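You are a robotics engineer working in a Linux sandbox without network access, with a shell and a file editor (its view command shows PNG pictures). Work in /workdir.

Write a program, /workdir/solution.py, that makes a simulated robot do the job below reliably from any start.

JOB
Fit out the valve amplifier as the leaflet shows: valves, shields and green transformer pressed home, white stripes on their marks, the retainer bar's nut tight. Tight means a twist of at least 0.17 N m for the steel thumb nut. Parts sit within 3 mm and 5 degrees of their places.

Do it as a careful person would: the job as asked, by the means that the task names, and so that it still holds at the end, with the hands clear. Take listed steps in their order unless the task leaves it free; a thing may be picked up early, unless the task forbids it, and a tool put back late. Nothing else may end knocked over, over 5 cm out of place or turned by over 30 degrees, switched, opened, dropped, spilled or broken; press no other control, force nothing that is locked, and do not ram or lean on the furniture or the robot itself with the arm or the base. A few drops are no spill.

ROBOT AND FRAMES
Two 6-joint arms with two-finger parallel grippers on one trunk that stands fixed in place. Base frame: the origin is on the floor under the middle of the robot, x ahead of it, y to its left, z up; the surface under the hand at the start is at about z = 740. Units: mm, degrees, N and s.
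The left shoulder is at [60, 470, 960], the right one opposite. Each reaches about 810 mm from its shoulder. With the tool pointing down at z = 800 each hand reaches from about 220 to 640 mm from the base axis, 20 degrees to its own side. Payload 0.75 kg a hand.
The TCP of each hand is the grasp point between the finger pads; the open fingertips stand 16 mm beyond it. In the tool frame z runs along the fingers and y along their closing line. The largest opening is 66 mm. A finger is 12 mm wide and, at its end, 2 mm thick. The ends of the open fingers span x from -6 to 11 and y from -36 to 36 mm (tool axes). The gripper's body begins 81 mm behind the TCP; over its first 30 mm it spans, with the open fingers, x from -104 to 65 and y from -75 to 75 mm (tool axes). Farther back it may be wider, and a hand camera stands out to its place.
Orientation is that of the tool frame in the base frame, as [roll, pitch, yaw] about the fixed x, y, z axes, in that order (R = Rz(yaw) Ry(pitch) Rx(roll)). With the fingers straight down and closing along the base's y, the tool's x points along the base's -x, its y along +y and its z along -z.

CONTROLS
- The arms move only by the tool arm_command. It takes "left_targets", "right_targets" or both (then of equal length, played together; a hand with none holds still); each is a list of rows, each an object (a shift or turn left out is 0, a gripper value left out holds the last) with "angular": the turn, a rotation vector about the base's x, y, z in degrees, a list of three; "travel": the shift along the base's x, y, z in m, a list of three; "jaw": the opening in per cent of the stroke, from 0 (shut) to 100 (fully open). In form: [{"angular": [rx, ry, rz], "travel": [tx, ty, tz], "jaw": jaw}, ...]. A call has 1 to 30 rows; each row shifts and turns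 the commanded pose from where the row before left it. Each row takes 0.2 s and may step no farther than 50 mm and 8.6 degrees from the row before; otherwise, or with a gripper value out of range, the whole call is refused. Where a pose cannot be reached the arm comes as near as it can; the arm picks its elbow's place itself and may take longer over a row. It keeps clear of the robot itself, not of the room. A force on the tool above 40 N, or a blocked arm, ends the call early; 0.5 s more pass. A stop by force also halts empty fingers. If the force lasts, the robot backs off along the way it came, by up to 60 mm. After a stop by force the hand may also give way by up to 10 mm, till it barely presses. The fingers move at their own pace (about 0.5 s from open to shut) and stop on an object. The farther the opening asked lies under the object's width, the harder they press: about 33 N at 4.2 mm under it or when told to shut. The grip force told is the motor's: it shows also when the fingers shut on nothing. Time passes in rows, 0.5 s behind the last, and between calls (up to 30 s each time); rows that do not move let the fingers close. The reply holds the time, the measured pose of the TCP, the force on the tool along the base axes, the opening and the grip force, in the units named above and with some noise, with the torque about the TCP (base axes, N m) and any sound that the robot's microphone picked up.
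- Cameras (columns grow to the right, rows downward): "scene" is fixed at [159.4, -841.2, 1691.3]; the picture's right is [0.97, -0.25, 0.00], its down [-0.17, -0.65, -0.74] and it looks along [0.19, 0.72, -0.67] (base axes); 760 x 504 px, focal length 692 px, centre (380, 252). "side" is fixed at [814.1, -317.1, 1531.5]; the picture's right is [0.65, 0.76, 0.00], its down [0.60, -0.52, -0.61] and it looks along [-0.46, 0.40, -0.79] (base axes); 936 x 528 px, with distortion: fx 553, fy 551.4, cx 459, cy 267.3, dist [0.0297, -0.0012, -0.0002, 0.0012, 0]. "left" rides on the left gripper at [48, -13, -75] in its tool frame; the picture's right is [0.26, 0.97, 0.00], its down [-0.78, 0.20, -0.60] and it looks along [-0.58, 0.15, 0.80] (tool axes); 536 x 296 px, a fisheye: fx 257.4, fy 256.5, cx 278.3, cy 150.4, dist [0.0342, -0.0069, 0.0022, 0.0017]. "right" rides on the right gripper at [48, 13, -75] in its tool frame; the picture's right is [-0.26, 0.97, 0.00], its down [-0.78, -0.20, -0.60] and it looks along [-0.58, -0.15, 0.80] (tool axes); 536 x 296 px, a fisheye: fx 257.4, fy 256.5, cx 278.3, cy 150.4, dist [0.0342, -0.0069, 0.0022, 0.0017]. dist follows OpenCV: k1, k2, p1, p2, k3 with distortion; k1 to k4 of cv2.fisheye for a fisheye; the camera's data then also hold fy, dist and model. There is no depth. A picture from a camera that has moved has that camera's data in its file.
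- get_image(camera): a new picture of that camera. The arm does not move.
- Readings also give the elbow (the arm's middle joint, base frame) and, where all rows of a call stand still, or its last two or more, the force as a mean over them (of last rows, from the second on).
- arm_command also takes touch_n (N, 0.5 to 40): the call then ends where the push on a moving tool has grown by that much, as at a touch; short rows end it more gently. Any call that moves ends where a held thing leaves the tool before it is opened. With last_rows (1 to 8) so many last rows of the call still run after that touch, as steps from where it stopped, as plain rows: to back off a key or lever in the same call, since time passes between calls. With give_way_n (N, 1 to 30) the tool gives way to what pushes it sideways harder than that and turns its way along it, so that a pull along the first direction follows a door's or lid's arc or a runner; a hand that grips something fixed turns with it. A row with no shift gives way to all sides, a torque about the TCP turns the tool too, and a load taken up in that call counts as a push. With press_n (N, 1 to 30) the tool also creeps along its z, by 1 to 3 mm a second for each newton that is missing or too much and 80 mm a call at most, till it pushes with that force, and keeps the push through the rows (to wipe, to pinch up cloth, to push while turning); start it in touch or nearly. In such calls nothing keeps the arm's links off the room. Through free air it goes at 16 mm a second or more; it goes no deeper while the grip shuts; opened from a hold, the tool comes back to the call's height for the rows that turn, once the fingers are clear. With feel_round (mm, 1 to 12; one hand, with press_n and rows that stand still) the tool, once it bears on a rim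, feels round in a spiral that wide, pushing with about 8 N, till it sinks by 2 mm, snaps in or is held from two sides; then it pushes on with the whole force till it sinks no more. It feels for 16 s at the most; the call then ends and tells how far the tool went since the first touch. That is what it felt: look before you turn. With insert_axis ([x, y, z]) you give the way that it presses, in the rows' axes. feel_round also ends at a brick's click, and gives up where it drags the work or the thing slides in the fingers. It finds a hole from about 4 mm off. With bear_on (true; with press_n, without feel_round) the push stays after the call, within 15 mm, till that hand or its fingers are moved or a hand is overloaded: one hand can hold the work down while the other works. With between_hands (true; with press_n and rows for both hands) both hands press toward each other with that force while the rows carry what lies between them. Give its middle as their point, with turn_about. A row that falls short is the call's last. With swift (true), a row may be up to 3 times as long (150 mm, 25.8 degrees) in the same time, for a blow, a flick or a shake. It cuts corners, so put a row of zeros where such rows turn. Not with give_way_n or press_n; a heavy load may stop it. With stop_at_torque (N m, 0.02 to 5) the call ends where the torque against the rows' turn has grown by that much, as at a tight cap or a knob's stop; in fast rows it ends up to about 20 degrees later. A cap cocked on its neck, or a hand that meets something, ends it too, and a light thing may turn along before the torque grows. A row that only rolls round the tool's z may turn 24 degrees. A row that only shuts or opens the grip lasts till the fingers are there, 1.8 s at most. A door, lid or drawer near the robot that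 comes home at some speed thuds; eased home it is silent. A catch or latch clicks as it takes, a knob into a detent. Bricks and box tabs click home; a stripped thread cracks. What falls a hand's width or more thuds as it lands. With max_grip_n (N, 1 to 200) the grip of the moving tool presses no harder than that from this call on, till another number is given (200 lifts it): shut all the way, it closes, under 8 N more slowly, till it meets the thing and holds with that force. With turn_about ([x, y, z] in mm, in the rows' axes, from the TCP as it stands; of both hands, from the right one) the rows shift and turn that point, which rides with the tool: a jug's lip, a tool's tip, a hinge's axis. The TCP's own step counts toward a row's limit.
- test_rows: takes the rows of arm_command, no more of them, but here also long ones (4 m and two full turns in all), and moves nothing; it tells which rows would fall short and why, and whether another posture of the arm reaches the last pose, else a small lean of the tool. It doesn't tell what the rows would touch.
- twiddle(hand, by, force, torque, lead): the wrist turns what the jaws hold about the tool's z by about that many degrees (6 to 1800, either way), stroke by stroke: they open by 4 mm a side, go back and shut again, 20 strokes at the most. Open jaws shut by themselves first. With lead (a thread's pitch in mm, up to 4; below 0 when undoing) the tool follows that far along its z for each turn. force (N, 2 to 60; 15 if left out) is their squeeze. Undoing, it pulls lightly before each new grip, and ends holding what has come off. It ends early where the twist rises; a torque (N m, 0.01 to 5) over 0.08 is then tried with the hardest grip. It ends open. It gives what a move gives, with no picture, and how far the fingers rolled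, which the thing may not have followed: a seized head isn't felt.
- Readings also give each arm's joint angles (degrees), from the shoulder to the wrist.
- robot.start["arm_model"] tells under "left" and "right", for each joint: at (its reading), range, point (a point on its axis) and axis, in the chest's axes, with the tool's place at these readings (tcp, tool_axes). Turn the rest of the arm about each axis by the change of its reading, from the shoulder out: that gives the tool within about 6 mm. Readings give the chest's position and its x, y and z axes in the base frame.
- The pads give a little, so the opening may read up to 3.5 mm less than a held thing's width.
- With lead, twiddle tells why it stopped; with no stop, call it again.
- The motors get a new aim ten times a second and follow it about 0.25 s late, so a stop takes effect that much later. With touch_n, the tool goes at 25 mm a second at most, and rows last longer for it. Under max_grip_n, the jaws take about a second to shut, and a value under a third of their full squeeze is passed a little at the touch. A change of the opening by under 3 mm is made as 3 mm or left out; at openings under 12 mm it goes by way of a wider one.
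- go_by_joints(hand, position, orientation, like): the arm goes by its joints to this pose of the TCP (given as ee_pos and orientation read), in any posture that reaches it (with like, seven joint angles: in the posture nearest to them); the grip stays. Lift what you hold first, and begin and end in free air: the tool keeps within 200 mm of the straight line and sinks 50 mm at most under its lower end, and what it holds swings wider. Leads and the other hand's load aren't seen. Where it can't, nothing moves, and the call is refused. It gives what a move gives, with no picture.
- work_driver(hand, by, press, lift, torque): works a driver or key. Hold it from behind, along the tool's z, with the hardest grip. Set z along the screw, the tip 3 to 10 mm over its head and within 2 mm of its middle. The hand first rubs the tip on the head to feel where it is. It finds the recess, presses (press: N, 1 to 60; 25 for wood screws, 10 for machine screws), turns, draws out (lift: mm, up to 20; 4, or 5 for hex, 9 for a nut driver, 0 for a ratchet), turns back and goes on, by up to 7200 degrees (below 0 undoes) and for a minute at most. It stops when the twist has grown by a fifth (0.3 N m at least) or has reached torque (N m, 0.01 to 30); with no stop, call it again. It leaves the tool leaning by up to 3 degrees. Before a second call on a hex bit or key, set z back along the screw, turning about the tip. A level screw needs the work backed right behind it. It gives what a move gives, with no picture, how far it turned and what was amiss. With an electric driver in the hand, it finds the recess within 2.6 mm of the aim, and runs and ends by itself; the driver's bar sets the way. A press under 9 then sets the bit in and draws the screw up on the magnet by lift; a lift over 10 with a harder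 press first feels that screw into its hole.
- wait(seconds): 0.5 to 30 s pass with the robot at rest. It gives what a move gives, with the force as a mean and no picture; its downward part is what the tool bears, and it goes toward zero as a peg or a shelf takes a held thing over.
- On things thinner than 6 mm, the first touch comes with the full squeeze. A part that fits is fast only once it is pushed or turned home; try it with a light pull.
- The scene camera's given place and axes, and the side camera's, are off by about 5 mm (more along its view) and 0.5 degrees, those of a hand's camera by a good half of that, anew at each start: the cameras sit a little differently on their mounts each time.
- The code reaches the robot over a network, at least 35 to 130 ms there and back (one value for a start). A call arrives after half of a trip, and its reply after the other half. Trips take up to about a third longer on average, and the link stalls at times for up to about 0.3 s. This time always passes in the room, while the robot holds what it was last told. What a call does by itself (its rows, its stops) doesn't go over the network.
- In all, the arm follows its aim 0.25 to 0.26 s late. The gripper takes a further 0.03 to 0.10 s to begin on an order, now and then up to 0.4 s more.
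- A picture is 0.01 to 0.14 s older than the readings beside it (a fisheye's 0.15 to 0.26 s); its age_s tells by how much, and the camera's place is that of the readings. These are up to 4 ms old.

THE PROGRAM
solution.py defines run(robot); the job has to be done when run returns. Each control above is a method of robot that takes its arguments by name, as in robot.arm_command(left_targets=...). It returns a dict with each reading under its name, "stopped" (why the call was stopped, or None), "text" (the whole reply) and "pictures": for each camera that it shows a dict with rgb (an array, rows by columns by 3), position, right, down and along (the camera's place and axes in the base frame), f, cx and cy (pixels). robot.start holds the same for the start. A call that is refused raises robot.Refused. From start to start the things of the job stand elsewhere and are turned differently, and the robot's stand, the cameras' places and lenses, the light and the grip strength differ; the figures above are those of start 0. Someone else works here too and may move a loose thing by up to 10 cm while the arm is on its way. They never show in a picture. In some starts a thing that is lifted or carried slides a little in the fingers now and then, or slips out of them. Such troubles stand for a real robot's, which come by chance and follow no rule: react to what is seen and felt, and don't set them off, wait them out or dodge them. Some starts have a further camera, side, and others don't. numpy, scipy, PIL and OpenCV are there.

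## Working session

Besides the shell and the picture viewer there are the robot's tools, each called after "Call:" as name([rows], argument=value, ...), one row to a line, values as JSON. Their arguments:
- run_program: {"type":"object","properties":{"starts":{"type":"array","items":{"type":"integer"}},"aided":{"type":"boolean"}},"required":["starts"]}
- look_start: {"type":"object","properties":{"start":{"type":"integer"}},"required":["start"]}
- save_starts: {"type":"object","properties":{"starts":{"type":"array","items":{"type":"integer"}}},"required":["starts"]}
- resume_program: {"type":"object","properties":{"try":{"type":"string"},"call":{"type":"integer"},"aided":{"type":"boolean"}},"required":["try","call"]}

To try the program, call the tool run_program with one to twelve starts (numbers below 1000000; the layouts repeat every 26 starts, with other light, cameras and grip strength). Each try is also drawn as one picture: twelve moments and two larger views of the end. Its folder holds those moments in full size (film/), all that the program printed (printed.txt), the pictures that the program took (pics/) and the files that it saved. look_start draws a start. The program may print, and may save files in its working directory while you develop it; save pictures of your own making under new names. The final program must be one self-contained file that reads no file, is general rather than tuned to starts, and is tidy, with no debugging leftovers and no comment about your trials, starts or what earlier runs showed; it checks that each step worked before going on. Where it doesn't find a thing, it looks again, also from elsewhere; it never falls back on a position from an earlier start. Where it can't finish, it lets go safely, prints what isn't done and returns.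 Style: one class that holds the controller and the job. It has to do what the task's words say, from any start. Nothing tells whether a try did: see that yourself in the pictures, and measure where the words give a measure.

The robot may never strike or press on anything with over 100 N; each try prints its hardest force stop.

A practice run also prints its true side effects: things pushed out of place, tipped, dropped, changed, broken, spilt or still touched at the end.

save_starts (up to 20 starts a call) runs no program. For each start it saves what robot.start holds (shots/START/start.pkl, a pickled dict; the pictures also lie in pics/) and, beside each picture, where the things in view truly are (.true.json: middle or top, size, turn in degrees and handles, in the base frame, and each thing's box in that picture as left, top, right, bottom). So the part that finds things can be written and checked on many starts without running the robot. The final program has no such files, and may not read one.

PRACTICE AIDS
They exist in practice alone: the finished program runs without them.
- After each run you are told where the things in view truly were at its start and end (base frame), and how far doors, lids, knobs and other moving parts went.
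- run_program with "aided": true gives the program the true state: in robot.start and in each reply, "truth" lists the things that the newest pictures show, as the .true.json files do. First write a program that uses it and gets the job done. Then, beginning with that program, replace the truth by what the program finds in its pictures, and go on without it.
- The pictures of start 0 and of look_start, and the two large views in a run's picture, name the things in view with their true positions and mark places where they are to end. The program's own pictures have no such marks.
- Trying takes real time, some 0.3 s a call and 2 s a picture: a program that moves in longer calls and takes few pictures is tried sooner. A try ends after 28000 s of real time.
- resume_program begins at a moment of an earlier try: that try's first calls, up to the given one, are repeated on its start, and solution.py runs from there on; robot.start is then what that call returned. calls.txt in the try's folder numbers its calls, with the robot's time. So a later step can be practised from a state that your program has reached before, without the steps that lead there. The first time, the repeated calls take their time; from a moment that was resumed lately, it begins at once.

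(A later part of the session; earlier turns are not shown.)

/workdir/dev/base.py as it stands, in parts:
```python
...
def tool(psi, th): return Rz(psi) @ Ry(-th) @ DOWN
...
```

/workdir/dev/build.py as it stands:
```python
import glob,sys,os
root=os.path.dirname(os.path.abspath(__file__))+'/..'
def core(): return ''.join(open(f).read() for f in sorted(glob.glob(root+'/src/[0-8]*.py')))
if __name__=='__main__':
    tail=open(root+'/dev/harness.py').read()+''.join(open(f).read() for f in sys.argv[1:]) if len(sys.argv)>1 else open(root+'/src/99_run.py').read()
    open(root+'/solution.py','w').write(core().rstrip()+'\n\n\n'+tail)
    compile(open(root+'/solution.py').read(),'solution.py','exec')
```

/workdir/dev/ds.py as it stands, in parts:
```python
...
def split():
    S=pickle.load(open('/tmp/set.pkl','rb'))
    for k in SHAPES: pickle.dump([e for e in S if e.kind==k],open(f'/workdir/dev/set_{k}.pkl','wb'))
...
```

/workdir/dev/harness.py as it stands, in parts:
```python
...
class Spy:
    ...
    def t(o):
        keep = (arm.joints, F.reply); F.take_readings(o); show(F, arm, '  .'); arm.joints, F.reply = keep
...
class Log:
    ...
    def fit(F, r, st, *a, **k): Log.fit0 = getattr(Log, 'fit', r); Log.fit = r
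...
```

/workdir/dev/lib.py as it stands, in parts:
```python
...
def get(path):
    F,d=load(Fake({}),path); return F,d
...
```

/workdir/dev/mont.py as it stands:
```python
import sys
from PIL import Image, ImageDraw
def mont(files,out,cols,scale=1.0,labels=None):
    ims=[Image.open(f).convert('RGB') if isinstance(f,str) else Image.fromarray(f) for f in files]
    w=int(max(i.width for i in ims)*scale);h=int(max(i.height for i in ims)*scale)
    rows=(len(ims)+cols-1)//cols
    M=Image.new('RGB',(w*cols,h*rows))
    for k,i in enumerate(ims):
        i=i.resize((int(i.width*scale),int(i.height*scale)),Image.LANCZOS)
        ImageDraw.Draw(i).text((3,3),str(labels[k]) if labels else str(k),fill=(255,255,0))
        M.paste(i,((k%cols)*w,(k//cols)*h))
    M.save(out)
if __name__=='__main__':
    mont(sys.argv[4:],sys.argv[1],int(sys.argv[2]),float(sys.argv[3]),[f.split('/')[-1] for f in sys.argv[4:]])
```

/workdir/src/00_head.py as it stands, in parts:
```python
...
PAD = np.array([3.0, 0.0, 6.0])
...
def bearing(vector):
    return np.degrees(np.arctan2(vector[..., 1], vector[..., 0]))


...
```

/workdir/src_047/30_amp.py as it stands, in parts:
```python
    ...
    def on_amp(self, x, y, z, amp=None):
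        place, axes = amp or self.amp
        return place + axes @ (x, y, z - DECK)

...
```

View /tmp/a.png

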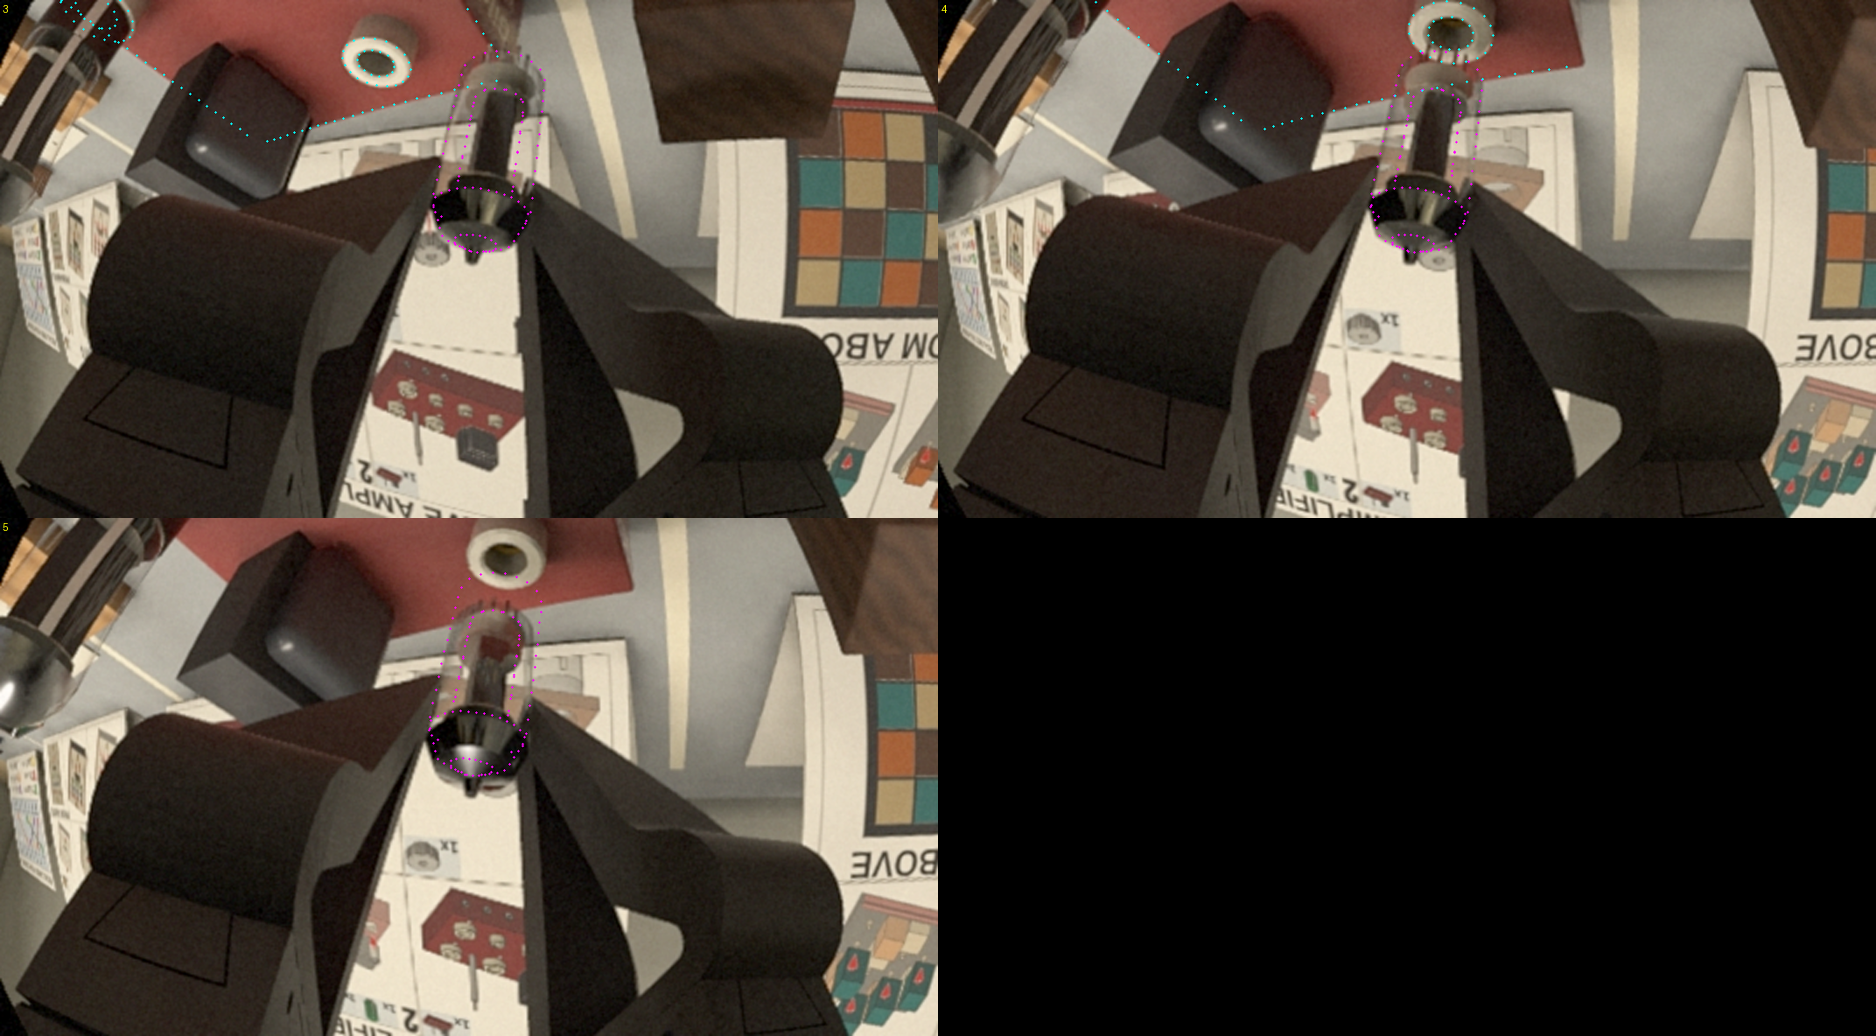

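View /tmp/m.png

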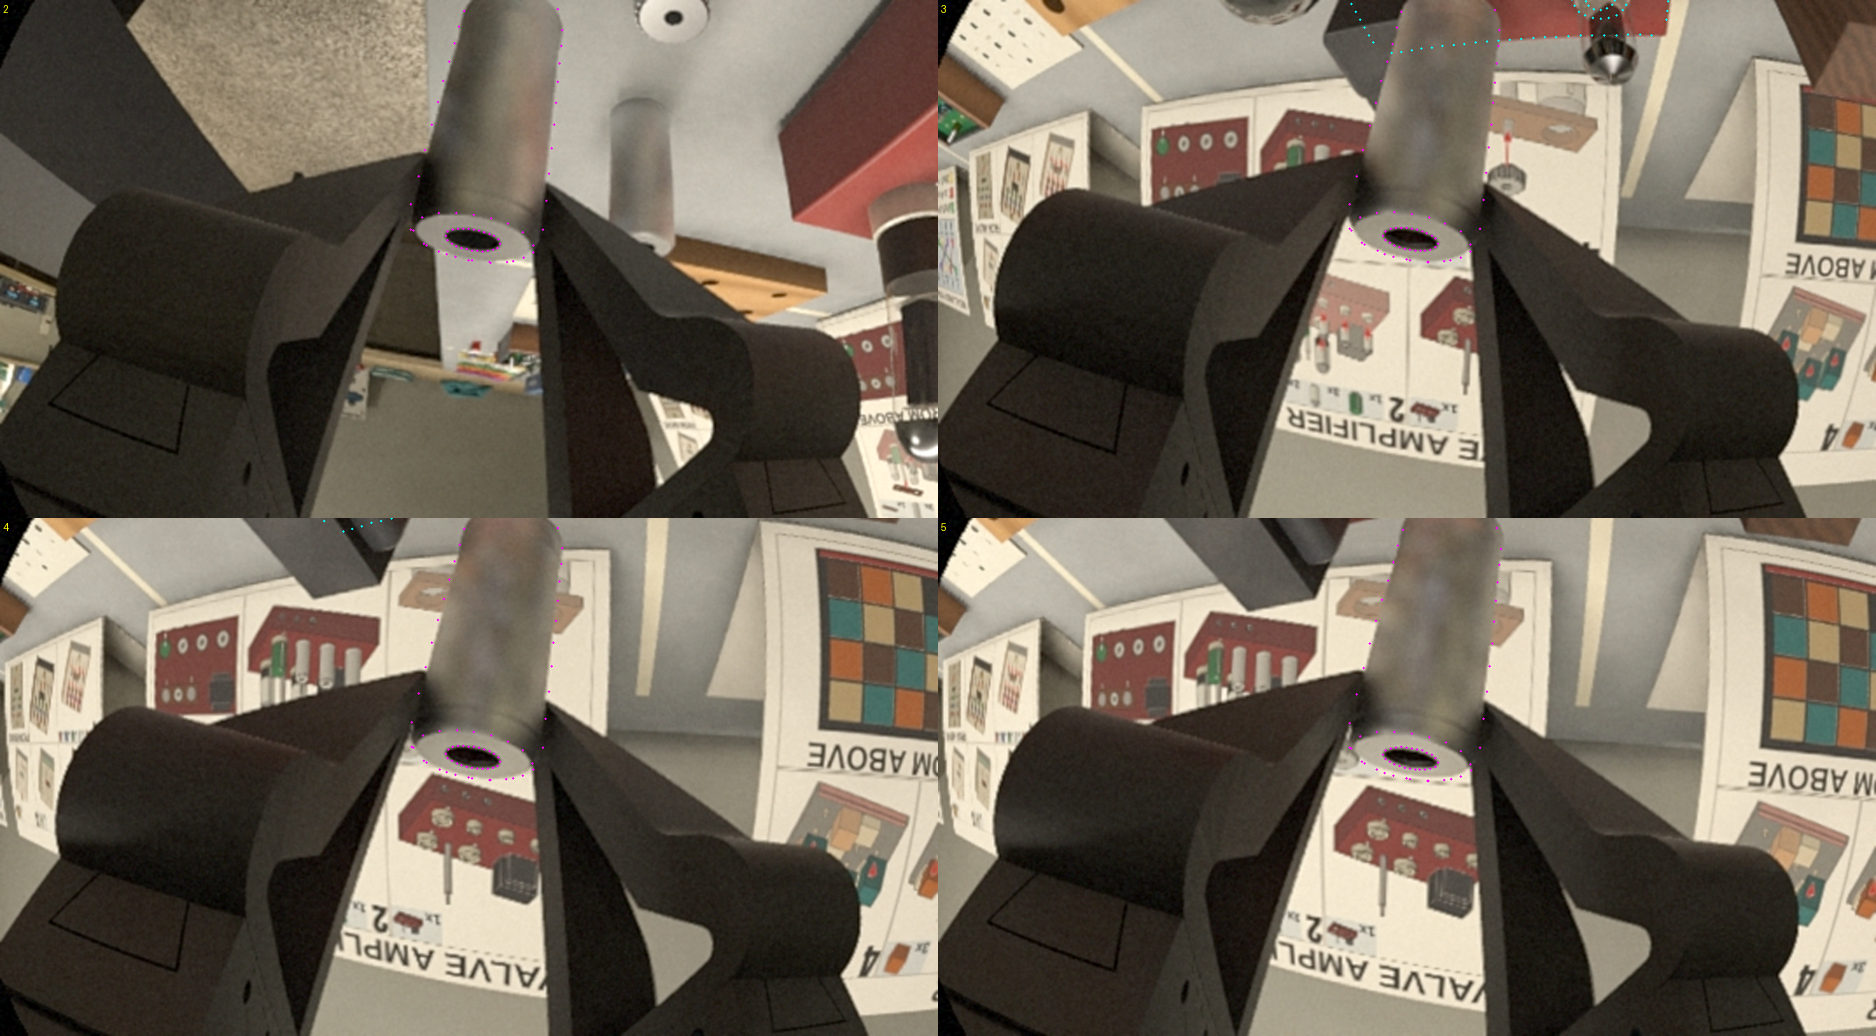

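```bash
cd /workdir/dev; export PYTHONPATH=$PYTHONPATH:.; cat ds.py | head -60; cat > /tmp/t.py <<'EOF'
from lib import *
F,d=get('/workdir/runs/048_start42/m19.pkl'); V=d['views']
for i in range(2,6):
    v=V[i]; kind,foot,frame=v.held
    basis = np.column_stack([np.cross(v.tool[1][:, 1], frame[:, 2]), v.tool[1][:, 1], frame[:, 2]]); pad=v.tool[0]+v.tool[1]@PAD
    for sp in ((0.5,1.5,1.5,1.5,.3,.01),(5,1.5,5,1.5,.3,.01),(5,1.5,5,1.5,5,.01)):
        f=F.fit([v],kind,foot,frame,sp,(5,3,2),(pad-foot)@frame,None,basis); print(i,sp,'%.2f'%f.share,f.change)
for n,name,kw,r in d['log']:
    if name=='get_image': print(n,[(t['name'][:9],t['centre'],t['yaw'],t['tilt']) for t in r['truth'] if 'shield' in t['name'] and abs(t['centre'][1]-100)<100 or 'ampl' in t['name']])
for v in V: print(v.held and (v.held[1]+33*v.held[2][:,2]))
print(F.on_amp(0,1,790), bearing(F.amp[1][:,0]))
EOF
python3 /tmp/t.py
```

```text
from lib import *
def split():
    S=pickle.load(open('/tmp/set.pkl','rb'))
    for k in SHAPES: pickle.dump([e for e in S if e.kind==k],open(f'/workdir/dev/set_{k}.pkl','wb'))
def data(k):
    S=pickle.load(open(f'/workdir/dev/set_{k}.pkl','rb'))
    for e in S: e.view.layers={'grey':e.view.grey}
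    return S
def crop(e,foot,frame,size=230,model=True,col=(255,0,255),c=None):
    v=e.view; kind=e.kind; c=e.true if c is None else c
    uv=Fitter.project(v,c[None])[0]; h=.55*max(SHAPES[kind].height,2*SHAPES[kind].radius,112*(kind=='bar'))*257/np.linalg.norm(c-v.place)+5; k=size/(2*h)
    M=np.array([[k,0,size/2-k*uv[0]],[0,k,size/2-k*uv[1]]]); im=cv2.warpAffine((255*np.clip(v.rgb/240,0,1)**.75).astype(np.uint8),M,(size,size),flags=cv2.INTER_CUBIC)
    if model:
        E=Fitter.outline(kind,(v.place-foot)@frame)
        for q in np.vstack([Fitter.project(v,foot+p_[x]@frame.T) for p_,_,_,x in E]): cv2.circle(im,tuple(np.rint(M@[*q,1]).astype(int).tolist()),1,col,-1)
    return im
F=Fitter.__new__(Fitter); F.outlines={}; F.middle=0
if __name__=='__main__': split()
2 (0.5, 1.5, 1.5, 1.5, 0.3, 0.01) 0.98 [ 0.12  0.02 -0.04  0.03  0.02 -0.   -0.43 -0.35 -0.13]
2 (5, 1.5, 5, 1.5, 0.3, 0.01) 0.98 [ 1.56  0.2  -0.65  0.13  0.07 -0.   -0.3  -0.24 -0.08]
2 (5, 1.5, 5, 1.5, 5, 0.01) 1.00 [ 2.42  0.33 -1.05 -0.02  0.99  0.   -0.22 -0.03  0.02]
3 (0.5, 1.5, 1.5, 1.5, 0.3, 0.01) 0.97 [ 0.06  0.01 -0.02 -0.01  0.02 -0.   -0.27 -0.23 -0.08]
3 (5, 1.5, 5, 1.5, 0.3, 0.01) 0.95 [ 0.75  0.1  -0.31  0.01  0.04 -0.   -0.21 -0.17 -0.05]
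3 (5, 1.5, 5, 1.5, 5, 0.01) 1.00 [ 1.46  0.22 -0.66 -0.1   0.68  0.   -0.14 -0.05  0.03]
4 (0.5, 1.5, 1.5, 1.5, 0.3, 0.01) 0.86 [ 0.08 -0.01 -0.03  0.01  0.01  0.   -0.36 -0.23 -0.11]
4 (5, 1.5, 5, 1.5, 0.3, 0.01) 0.92 [ 1.07  0.12 -0.45  0.15  0.04  0.   -0.28 -0.18 -0.07]
4 (5, 1.5, 5, 1.5, 5, 0.01) 0.93 [ 1.85  0.22 -0.83  0.02  0.59  0.   -0.19 -0.06  0.02]
5 (0.5, 1.5, 1.5, 1.5, 0.3, 0.01) 0.88 [ 0.01 -0.01 -0.01  0.01  0.14 -0.   -0.34 -0.56 -0.29]
5 (5, 1.5, 5, 1.5, 0.3, 0.01) 0.88 [ 0.12 -0.01 -0.06  0.07  0.14  0.   -0.32 -0.61 -0.29]
5 (5, 1.5, 5, 1.5, 5, 0.01) 0.86 [ 1.47  0.18 -0.8  -0.17  2.94  0.   -0.22 -0.07 -0.04]
732 [('valve amp', [558.0, 61.0, 822.0], -176.0, 0), ('valve shi', [324.0, 27.0, 773.0], -68.0, 0)]
737 [('valve amp', [558.0, 61.0, 822.0], -176.0, 0), ('valve shi', [324.0, 27.0, 773.0], -68.0, 0)]
742 [('valve amp', [558.0, 61.0, 822.0], -176.0, 0), ('valve shi', [324.0, 27.0, 809.0], -68.0, 1)]
744 [('valve amp', [558.0, 61.0, 822.0], -176.0, 0), ('valve shi', [595.0, 59.0, 899.0], 3.0, 0)]
746 [('valve amp', [558.0, 61.0, 822.0], -176.0, 0), ('valve shi', [637.0, 108.0, 898.0], 4.0, 1)]
765 [('valve amp', [558.0, 61.0, 822.0], -176.0, 0), ('valve shi', [635.0, 107.0, 890.0], 4.0, 4)]
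[319.35  27.54 773.04]
[319.43  30.24 774.67]
[319.58  30.9  811.18]
[588.95  63.12 899.21]
[630.67 111.95 898.59]
[630.43 111.2  890.77]
[554.39  63.88 790.  ] -175.49834871781601
```

```bash
cd /workdir; for s in 048_start43 048_start45 048_start46 047_start31; do echo == $s; grep -v "^dump\|regrip\|swivel" runs/$s/printed.txt | cut -c1-200 | grep -B11 "advance raised" | grep -v "confirm\|read_stripe"; done
```

```text
== 048_start43
  #431 inspect(1) v3 share 0.91/0.87 change [0.5,0.2,0.7,0.1,-0.] gap 27.7
  #431 sight_again(0) fit 0.87 share 0.88 n 30 off [0.3,1.,-1.1] [0.5,-0.4,-0.6] | true-est (tool x,y,z) [0.4,0.3,-1.] tilt 1 est [-0.4,-0.1]
  #433 inspect(1) v4 share 0.91/0.91 change [0.3,-0.2,0.5,-0.2,0.] gap 27.7
  #433 sight_again(0) fit 0.91 share 0.80 n 53 off [0.2,1.,-1.3] [0.7,-0.4,-0.7] | true-est (tool x,y,z) [0.7,-0.1,-1.6] tilt 1 est [0.1,-0.7]
  #437 aim_over(3) [1.5,-0.6,7.9]
  #439 touch_down(2) [-2.1,-0.1,-2.7]
  #445 touch_down(2) [0.3,-0.2,9.8]
   HEARD 448 ['heard: pop']
   SUSPECTS [('small', (-26.0, -41.0))]
   HEARD 449 ['heard: snap']
  #450 seek(5) False [0.,-0.3,0.8]
  advance raised: the shield does not go over its socket
== 048_start45
  #113 inspect(1) v3 share 0.81/0.81 change [0.2,0.1,-0.1,-0.5,-0.1] gap 31.5
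  #116 inspect(1) v4 share 0.67/0.56 change [-0.3,-0.2,-0.9,-0.7,0.1] gap 31.5
  #116 sight_again(0) fit 0.56 share 0.94 n 93 off [0.5,-1.1,-0.3] [-0.1,-0.2,-0.3] | true-est (tool x,y,z) [-0.9,0.5,0.5] tilt 0 est [0.1,0.]
  #118 inspect(1) v5 share 0.50/0.44 change [-0.2,-0.7,-1.2,-1.1,-0.] gap 31.5
  #118 sight_again(0) fit 0.44 share 0.96 n 178 off [0.6,-0.9,-0.4] [0.3,-0.1,-0.2] | true-est (tool x,y,z) [-1.8,0.5,0.2] tilt 1 est [-0.8,-0.5]
  #126 aim_over(7) [0.6,0.5,0.3]
  #128 touch_down(2) [1.,-1.3,-4.5]
  #130 touch_down(2) [0.3,0.7,1.9]
  #131 inspect(1) v6 share 0.44/0.34 change [-0.1,-1.1,-0.5,-0.8,0.] gap 31.2
  advance raised: the stripe of the large valve has to be looked at again
--
  #485 inspect(1) v4 share 0.88/0.88 change [-0.,-0.2,-0.2,-0.9,0.1] gap 27.6
  #485 sight_again(0) fit 0.88 share 0.71 n 183 off [0.1,0.6,0.9] [0.3,0.1,-0.] | true-est (tool x,y,z) [1.,0.6,0.3] tilt 0 est [0.1,0.5]
  #488 settle(2) MISS [-1.1,1.4,-2.1]
  #493 aim_over(5) [1.9,-1.1,13.]
  #497 touch_down(4) [-2.4,1.6,-2.5]
  #502 settle(2) MISS [-0.3,-0.4,-2.7]
  #504 touch_down(2) [0.6,-1.,8.2]
   HEARD 507 ['heard: pop']
   SUSPECTS [('small', (-26.0, -41.0))]
  #508 seek(4) True [-0.1,-1.1,-2.3]
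  #511 touch_down(3) [0.1,-0.9,-1.2]
  advance raised: a small valve popped out under its shield
== 048_start46
  #67 next_move(0) ==== small (26.0, -41.0): small at [616.,-186.,740.] right merit 10.0 lean 40 head 86 h 43 aside None t 86
  #80 inspect(1) v2 share 0.72/0.73 change [0.,0.7,0.3,0.3,0.] gap 19.7
  #82 inspect(1) v3 share 0.65/0.65 change [0.,0.,0.4,0.4,0.] gap 19.7
  #82 sight_again(0) fit 0.65 share 0.88 n 212 off [-0.7,1.,0.8] [0.1,-0.1,-0.1] | true-est (tool x,y,z) [6.9,0.,-3.2] tilt 2 est [-0.4,-0.1]
  #84 inspect(1) v4 share 0.55/0.55 change [-0.,0.1,0.5,0.1,0.] gap 19.7
  #84 sight_again(0) fit 0.55 share 0.89 n 382 off [-0.5,1.,0.6] [0.1,-0.1,-0.] | true-est (tool x,y,z) [6.8,-0.4,-2.7] tilt 1 est [-0.4,0.1]
  #87 aim_over(2) [0.5,1.,5.8]
  #91 touch_down(4) [0.7,1.3,7.3]
  #98 seek(7) False [1.7,1.6,4.]
  advance raised: the small valve did not go into its socket
small valve: the small valve did not go into its socket
  #100 inspect(1) v5 share 0.61/0.65 change [-0.1,-0.,-0.,0.2,0.1] gap 19.4
  #102 inspect(1) v0 share 0.64/0.76 change [0.1,0.7,0.9,-0.5,0.] gap 19.4
  #102 sight_again(0) fit 0.76 share 0.81 n 173 off [0.3,2.7,1.4] [-0.,-0.,-0.1] | true-est (tool x,y,z) [7.1,-0.2,-2.4] tilt 1 est [-0.7,-0.4]
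  #104 inspect(1) v1 share 0.61/0.60 change [0.1,0.4,0.8,0.2,0.] gap 19.4
  #104 sight_again(0) fit 0.60 share 0.70 n 270 off [-0.,2.4,1.2] [-0.3,0.3,-0.4] | true-est (tool x,y,z) [8.1,0.3,-1.7] tilt 0 est [1.1,-0.3]
  #108 aim_over(1) [0.2,1.5,3.9]
  #110 touch_down(2) [-0.,1.3,6.7]
  #117 seek(7) False [2.1,1.9,3.2]
  advance raised: the small valve did not go into its socket
--
  #198 inspect(1) v7 share 0.75/0.75 change [0.5,0.7,-0.2,-0.7,0.] gap 31.6
  #198 sight_again(0) fit 0.75 share 0.94 n 102 off [-1.5,0.,0.] [0.1,-0.2,-0.1] | true-est (tool x,y,z) [1.3,-0.1,-1.1] tilt 1 est [-0.3,-0.3]
  #200 inspect(1) v8 share 0.78/0.78 change [0.3,0.4,0.5,-0.5,-0.] gap 31.6
  #200 sight_again(0) fit 0.78 share 0.93 n 203 off [-1.3,0.,0.1] [0.2,-0.1,-0.] | true-est (tool x,y,z) [0.8,0.3,-0.9] tilt 1 est [0.1,0.2]
  #204 aim_over(3) [0.3,0.,2.9]
  #207 touch_down(3) [-0.7,-0.6,-0.7]
  #210 touch_down(3) [0.7,0.1,2.6]
  #211 inspect(1) v9 share 0.78/0.62 change [-0.9,0.3,0.2,-0.,-0.] gap 31.6
  #225 settle(1) MISS [0.1,-1.7,-1.1]
  #227 settle(2) MISS [0.3,-1.,-1.9]
  advance raised: the stripe of the large valve has to be looked at again
--
  #563 sight_again(0) fit 0.89 share 0.66 n 71 off [0.4,1.,-0.] [-0.3,-0.8,0.1] | true-est (tool x,y,z) [-0.5,0.4,-1.5] tilt 0 est [0.1,0.7]
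  #568 aim_over(4) [1.4,-1.5,6.3]
  #570 touch_down(2) [-1.5,-0.,-1.8]
  #574 settle(1) MISS [-0.2,0.6,-1.1]
   HEARD 576 ['heard: pop']
   SUSPECTS [('small', (-78.0, -41.0))]
   HEARD 577 ['heard: snap']
   HEARD 578 ['heard: pop']
   SUSPECTS [('small', (-78.0, -41.0))]
  #578 touch_down(4) [0.3,-0.,-0.8]
  #580 touch_down(2) [0.7,-0.6,0.6]
  advance raised: a small valve popped out under its shield
== 047_start31
  #432 inspect(1) v4 share 0.93/0.96 change [-0.2,-0.2,-0.5,0.3,0.1] gap 27.6
  #432 sight_again(0) fit 0.96 share 0.70 n 54 off [-0.5,-0.5,0.5] [0.3,0.5,0.1] | true-est (tool x,y,z) [-4.1,-0.,1.3] tilt 1 est [-0.4,0.8]
  #434 aim_over(1) [0.9,1.5,9.9]
  #436 touch_down(2) [-1.7,1.,0.5]
  #443 touch_down(4) [-0.7,1.6,7.6]
   HEARD 446 ['heard: pop']
   SUSPECTS [('small', (26.0, -41.0))]
   HEARD 447 ['heard: snap']
   HEARD 448 ['heard: pop']
   SUSPECTS [('small', (26.0, -41.0))]
  #448 seek(5) False [-1.6,0.3,-1.1]
  advance raised: the shield does not go over its socket
```

```bash
cd /workdir; cat > dev/st1.py <<'EOF'
import re,sys,glob,numpy as np
rows={}
for p in sys.argv[1:]:
    L=open(p).read().split('\n'); kind=None; last=None
    for l in L:
        m=re.search(r'==== (\w+) .*: (\w+) at .* (left|right) merit (\S+) lean (\S+) head (\S+) h (\S+)',l)
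        if m: kind=m.group(2); info=(float(m.group(5)),float(m.group(7)))
        m=re.search(r'share (\S+) n (\d+) .*true-est \(tool x,y,z\) (\[.*?\])',l)
        if m: last=eval(m.group(3))+[int(m.group(2)),*info]
        if 'aim_over' in l and last: rows.setdefault(kind,[]).append(last); last=None
np.set_printoptions(precision=1,suppress=True,linewidth=200)
for k,r in rows.items():
    r=np.array(r); print(k,len(r),'mean',r.mean(0)[:3],'sd',r.std(0)[:3]); o=np.argsort(r[:,0]); print('  x',r[o,0]); print('  z',r[o,2]); print('  n',r[o,3].astype(int)); print('  lean',r[o,4].astype(int)); print('  h',r[o,5].astype(int))
EOF
python3 dev/st1.py runs/04[78]_start*/printed.txt
```

```text
small 48 mean [ 0.2 -0.   0.6] sd [2.6 0.8 4.4]
  x [-3.6 -3.3 -2.5 -2.4 -2.1 -1.8 -1.6 -1.6 -1.6 -1.6 -1.3 -1.2 -1.2 -1.2 -1.1 -1.  -0.9 -0.9 -0.8 -0.7 -0.7 -0.7 -0.6 -0.6 -0.6 -0.5 -0.5 -0.3 -0.3 -0.2 -0.2 -0.1  0.2  0.4  0.7  0.8  0.8  0.9  1.1
  1.4  1.5  2.2  3.   4.4  5.3  6.8  8.1  8.5]
  z [ 0.6  0.8 -0.5 -1.   1.4 -0.2  0.   0.2  1.2 -0.4  0.5 -0.6 -0.2 -0.2 -0.5  0.8  1.   0.8  0.3 -0.9  7.  -1.8 -0.4  1.6 16.7 22.2 -0.2 -1.3 -0.8  0.  -0.5 -2.2 -1.3 -2.  -0.7 -2.1 -1.9 -1.2  5.6
 -0.7 -1.5  3.7  1.9 -4.4 -4.1 -2.7 -1.7 -0.4]
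  n [ 95 108 388 163 115  96 114 196 125 127 215  67 147 138  86 272 255 167 199 167 175  65  77 138 166 170 146 141 201 211 310 183 119 173 201 293 254 224 111 128 367 167 185 134 133 382 270 367]
  lean [ 15  40  40  40  35  15  25  20  15  10  20  10  15  45  15  15  25  15  15  20  20  40  30  15  40  40  15  10  45  60  15  25  15  30  40  15  50  40  35  10  20 -55 -55  15  15  40  40  20]
  h [43 43 35 43 43 27 43 43 43 27 43 43 35 43 27 43 35 43 43 43 27 35 43 43 43 43 43 35 43 37 43 35 27 43 43 43 43 43 43 27 43 30 30 27 27 43 43 43]
large 34 mean [ 0.2  0.2 -1. ] sd [1.  0.8 0.8]
  x [-1.8 -1.7 -1.4 -1.3 -1.2 -0.9 -0.9 -0.6 -0.6 -0.6 -0.4 -0.1 -0.1 -0.1  0.1  0.1  0.2  0.2  0.3  0.4  0.6  0.6  0.6  0.7  0.8  0.9  1.1  1.3  1.3  1.3  1.3  1.5  1.9  2.6]
  z [ 0.2 -0.5 -0.1 -1.6 -1.6  0.4 -0.6  0.5 -1.4 -0.6 -0.1 -1.  -0.6 -0.5 -2.3 -0.5  0.5 -1.1 -0.5 -1.6 -0.7 -0.5 -0.8 -1.7 -0.9 -2.  -0.7 -2.5 -1.1 -2.3 -1.3 -1.  -1.7 -2.7]
  n [178 199  97 237 131 141  58 142  66  70  51 121  63 113 104 112 112 202  72 272 269  70 122 170 203 122  89 126 228  94 147  94 244 154]
  lean [30 20 20 45 35 15 50 15 15 40 45 20 40 50 20 65 15 40 40 40 40 50 15 35 40 20 20 20 30 20 40 15 20 30]
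  h [74 59 59 44 59 59 44 59 59 74 44 59 74 44 74 59 59 44 74 44 44 59 74 44 44 59 59 59 59 59 59 59 74 59]
green 13 mean [-0.1 -0.4  0.3] sd [1.3 0.7 1.2]
  x [-2.1 -2.1 -1.3 -1.  -0.8 -0.7 -0.1  0.5  0.5  0.7  1.1  1.8  1.8]
  z [ 0.7  1.3  1.6  0.8  1.1  2.9  0.8  0.1 -0.1 -1.3 -0.5 -1.6 -1.3]
  n [119 191 232 239 138 163 207 160 168 298 191 217 225]
  lean [40 20 10 30 15 -5 15 30 15 45 15 50 50]
  h [54 42 54 54 42 54 42 54 42 42 42 54 54]
shield 32 mean [-0.  -0.   0.3] sd [1.2 0.6 1.1]
  x [-4.1 -1.4 -1.1 -1.1 -1.  -0.9 -0.9 -0.8 -0.5 -0.5 -0.4 -0.2 -0.2 -0.1 -0.1 -0.1  0.   0.2  0.2  0.3  0.3  0.4  0.4  0.7  0.8  0.8  1.   1.   1.1  1.3  1.4  3.4]
  z [ 1.3 -1.  -0.2  0.2  2.   1.9 -0.3  0.5 -1.5  0.3  0.7 -2.2  0.1  1.   0.2  1.8  2.2  0.9  0.6  0.4  1.1  0.3  1.4 -1.6  0.5  0.6  0.3 -1.  -2.3  0.9  0.5 -1.2]
  n [ 54  73 107 172 156 184 353 189  71  73  95  52 103  80  56 179  63 123 117  96  74 155 201  53 128 112 183  28 200 165 106  20]
  lean [40 15 15 20 15 15 15 15 15 15 15  5 15 15 40 15 15 15 15 15 35 15 15  5 15 15 15 15 25 15 15 35]
  h [58 32 32 58 32 32 45 45 32 32 32 32 32 32 58 45 32 32 32 32 32 45 45 32 32 32 32 32 58 45 32 58]
bar 9 mean [-1.5  0.2  0.9] sd [0.8 0.6 0.4]
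  x [-2.6 -2.4 -2.3 -1.7 -1.5 -1.2 -1.2 -0.9 -0.1]
  z [1.9 0.6 1.  0.5 1.2 1.1 0.4 0.7 0.9]
  n [185 179 182 164 202 169 182 155 308]
  lean [20 20 15 25 30 30 20 20 15]
  h [11 11 11 10 10 10 11 11 11]
nut 8 mean [ 0.2  0.2 -0.7] sd [1.6 1.1 0.8]
  x [-2.4 -2.2  0.3  0.4  0.4  0.9  1.6  2.3]
  z [-0.1  0.4 -0.3 -2.  -0.6 -1.4 -0.3 -1.4]
  n [ 24 263 219  23 227   3  11  10]
  lean [20 25 10 25 15 20 30 20]
  h [17 16 17 16 17 17 16 17]
```

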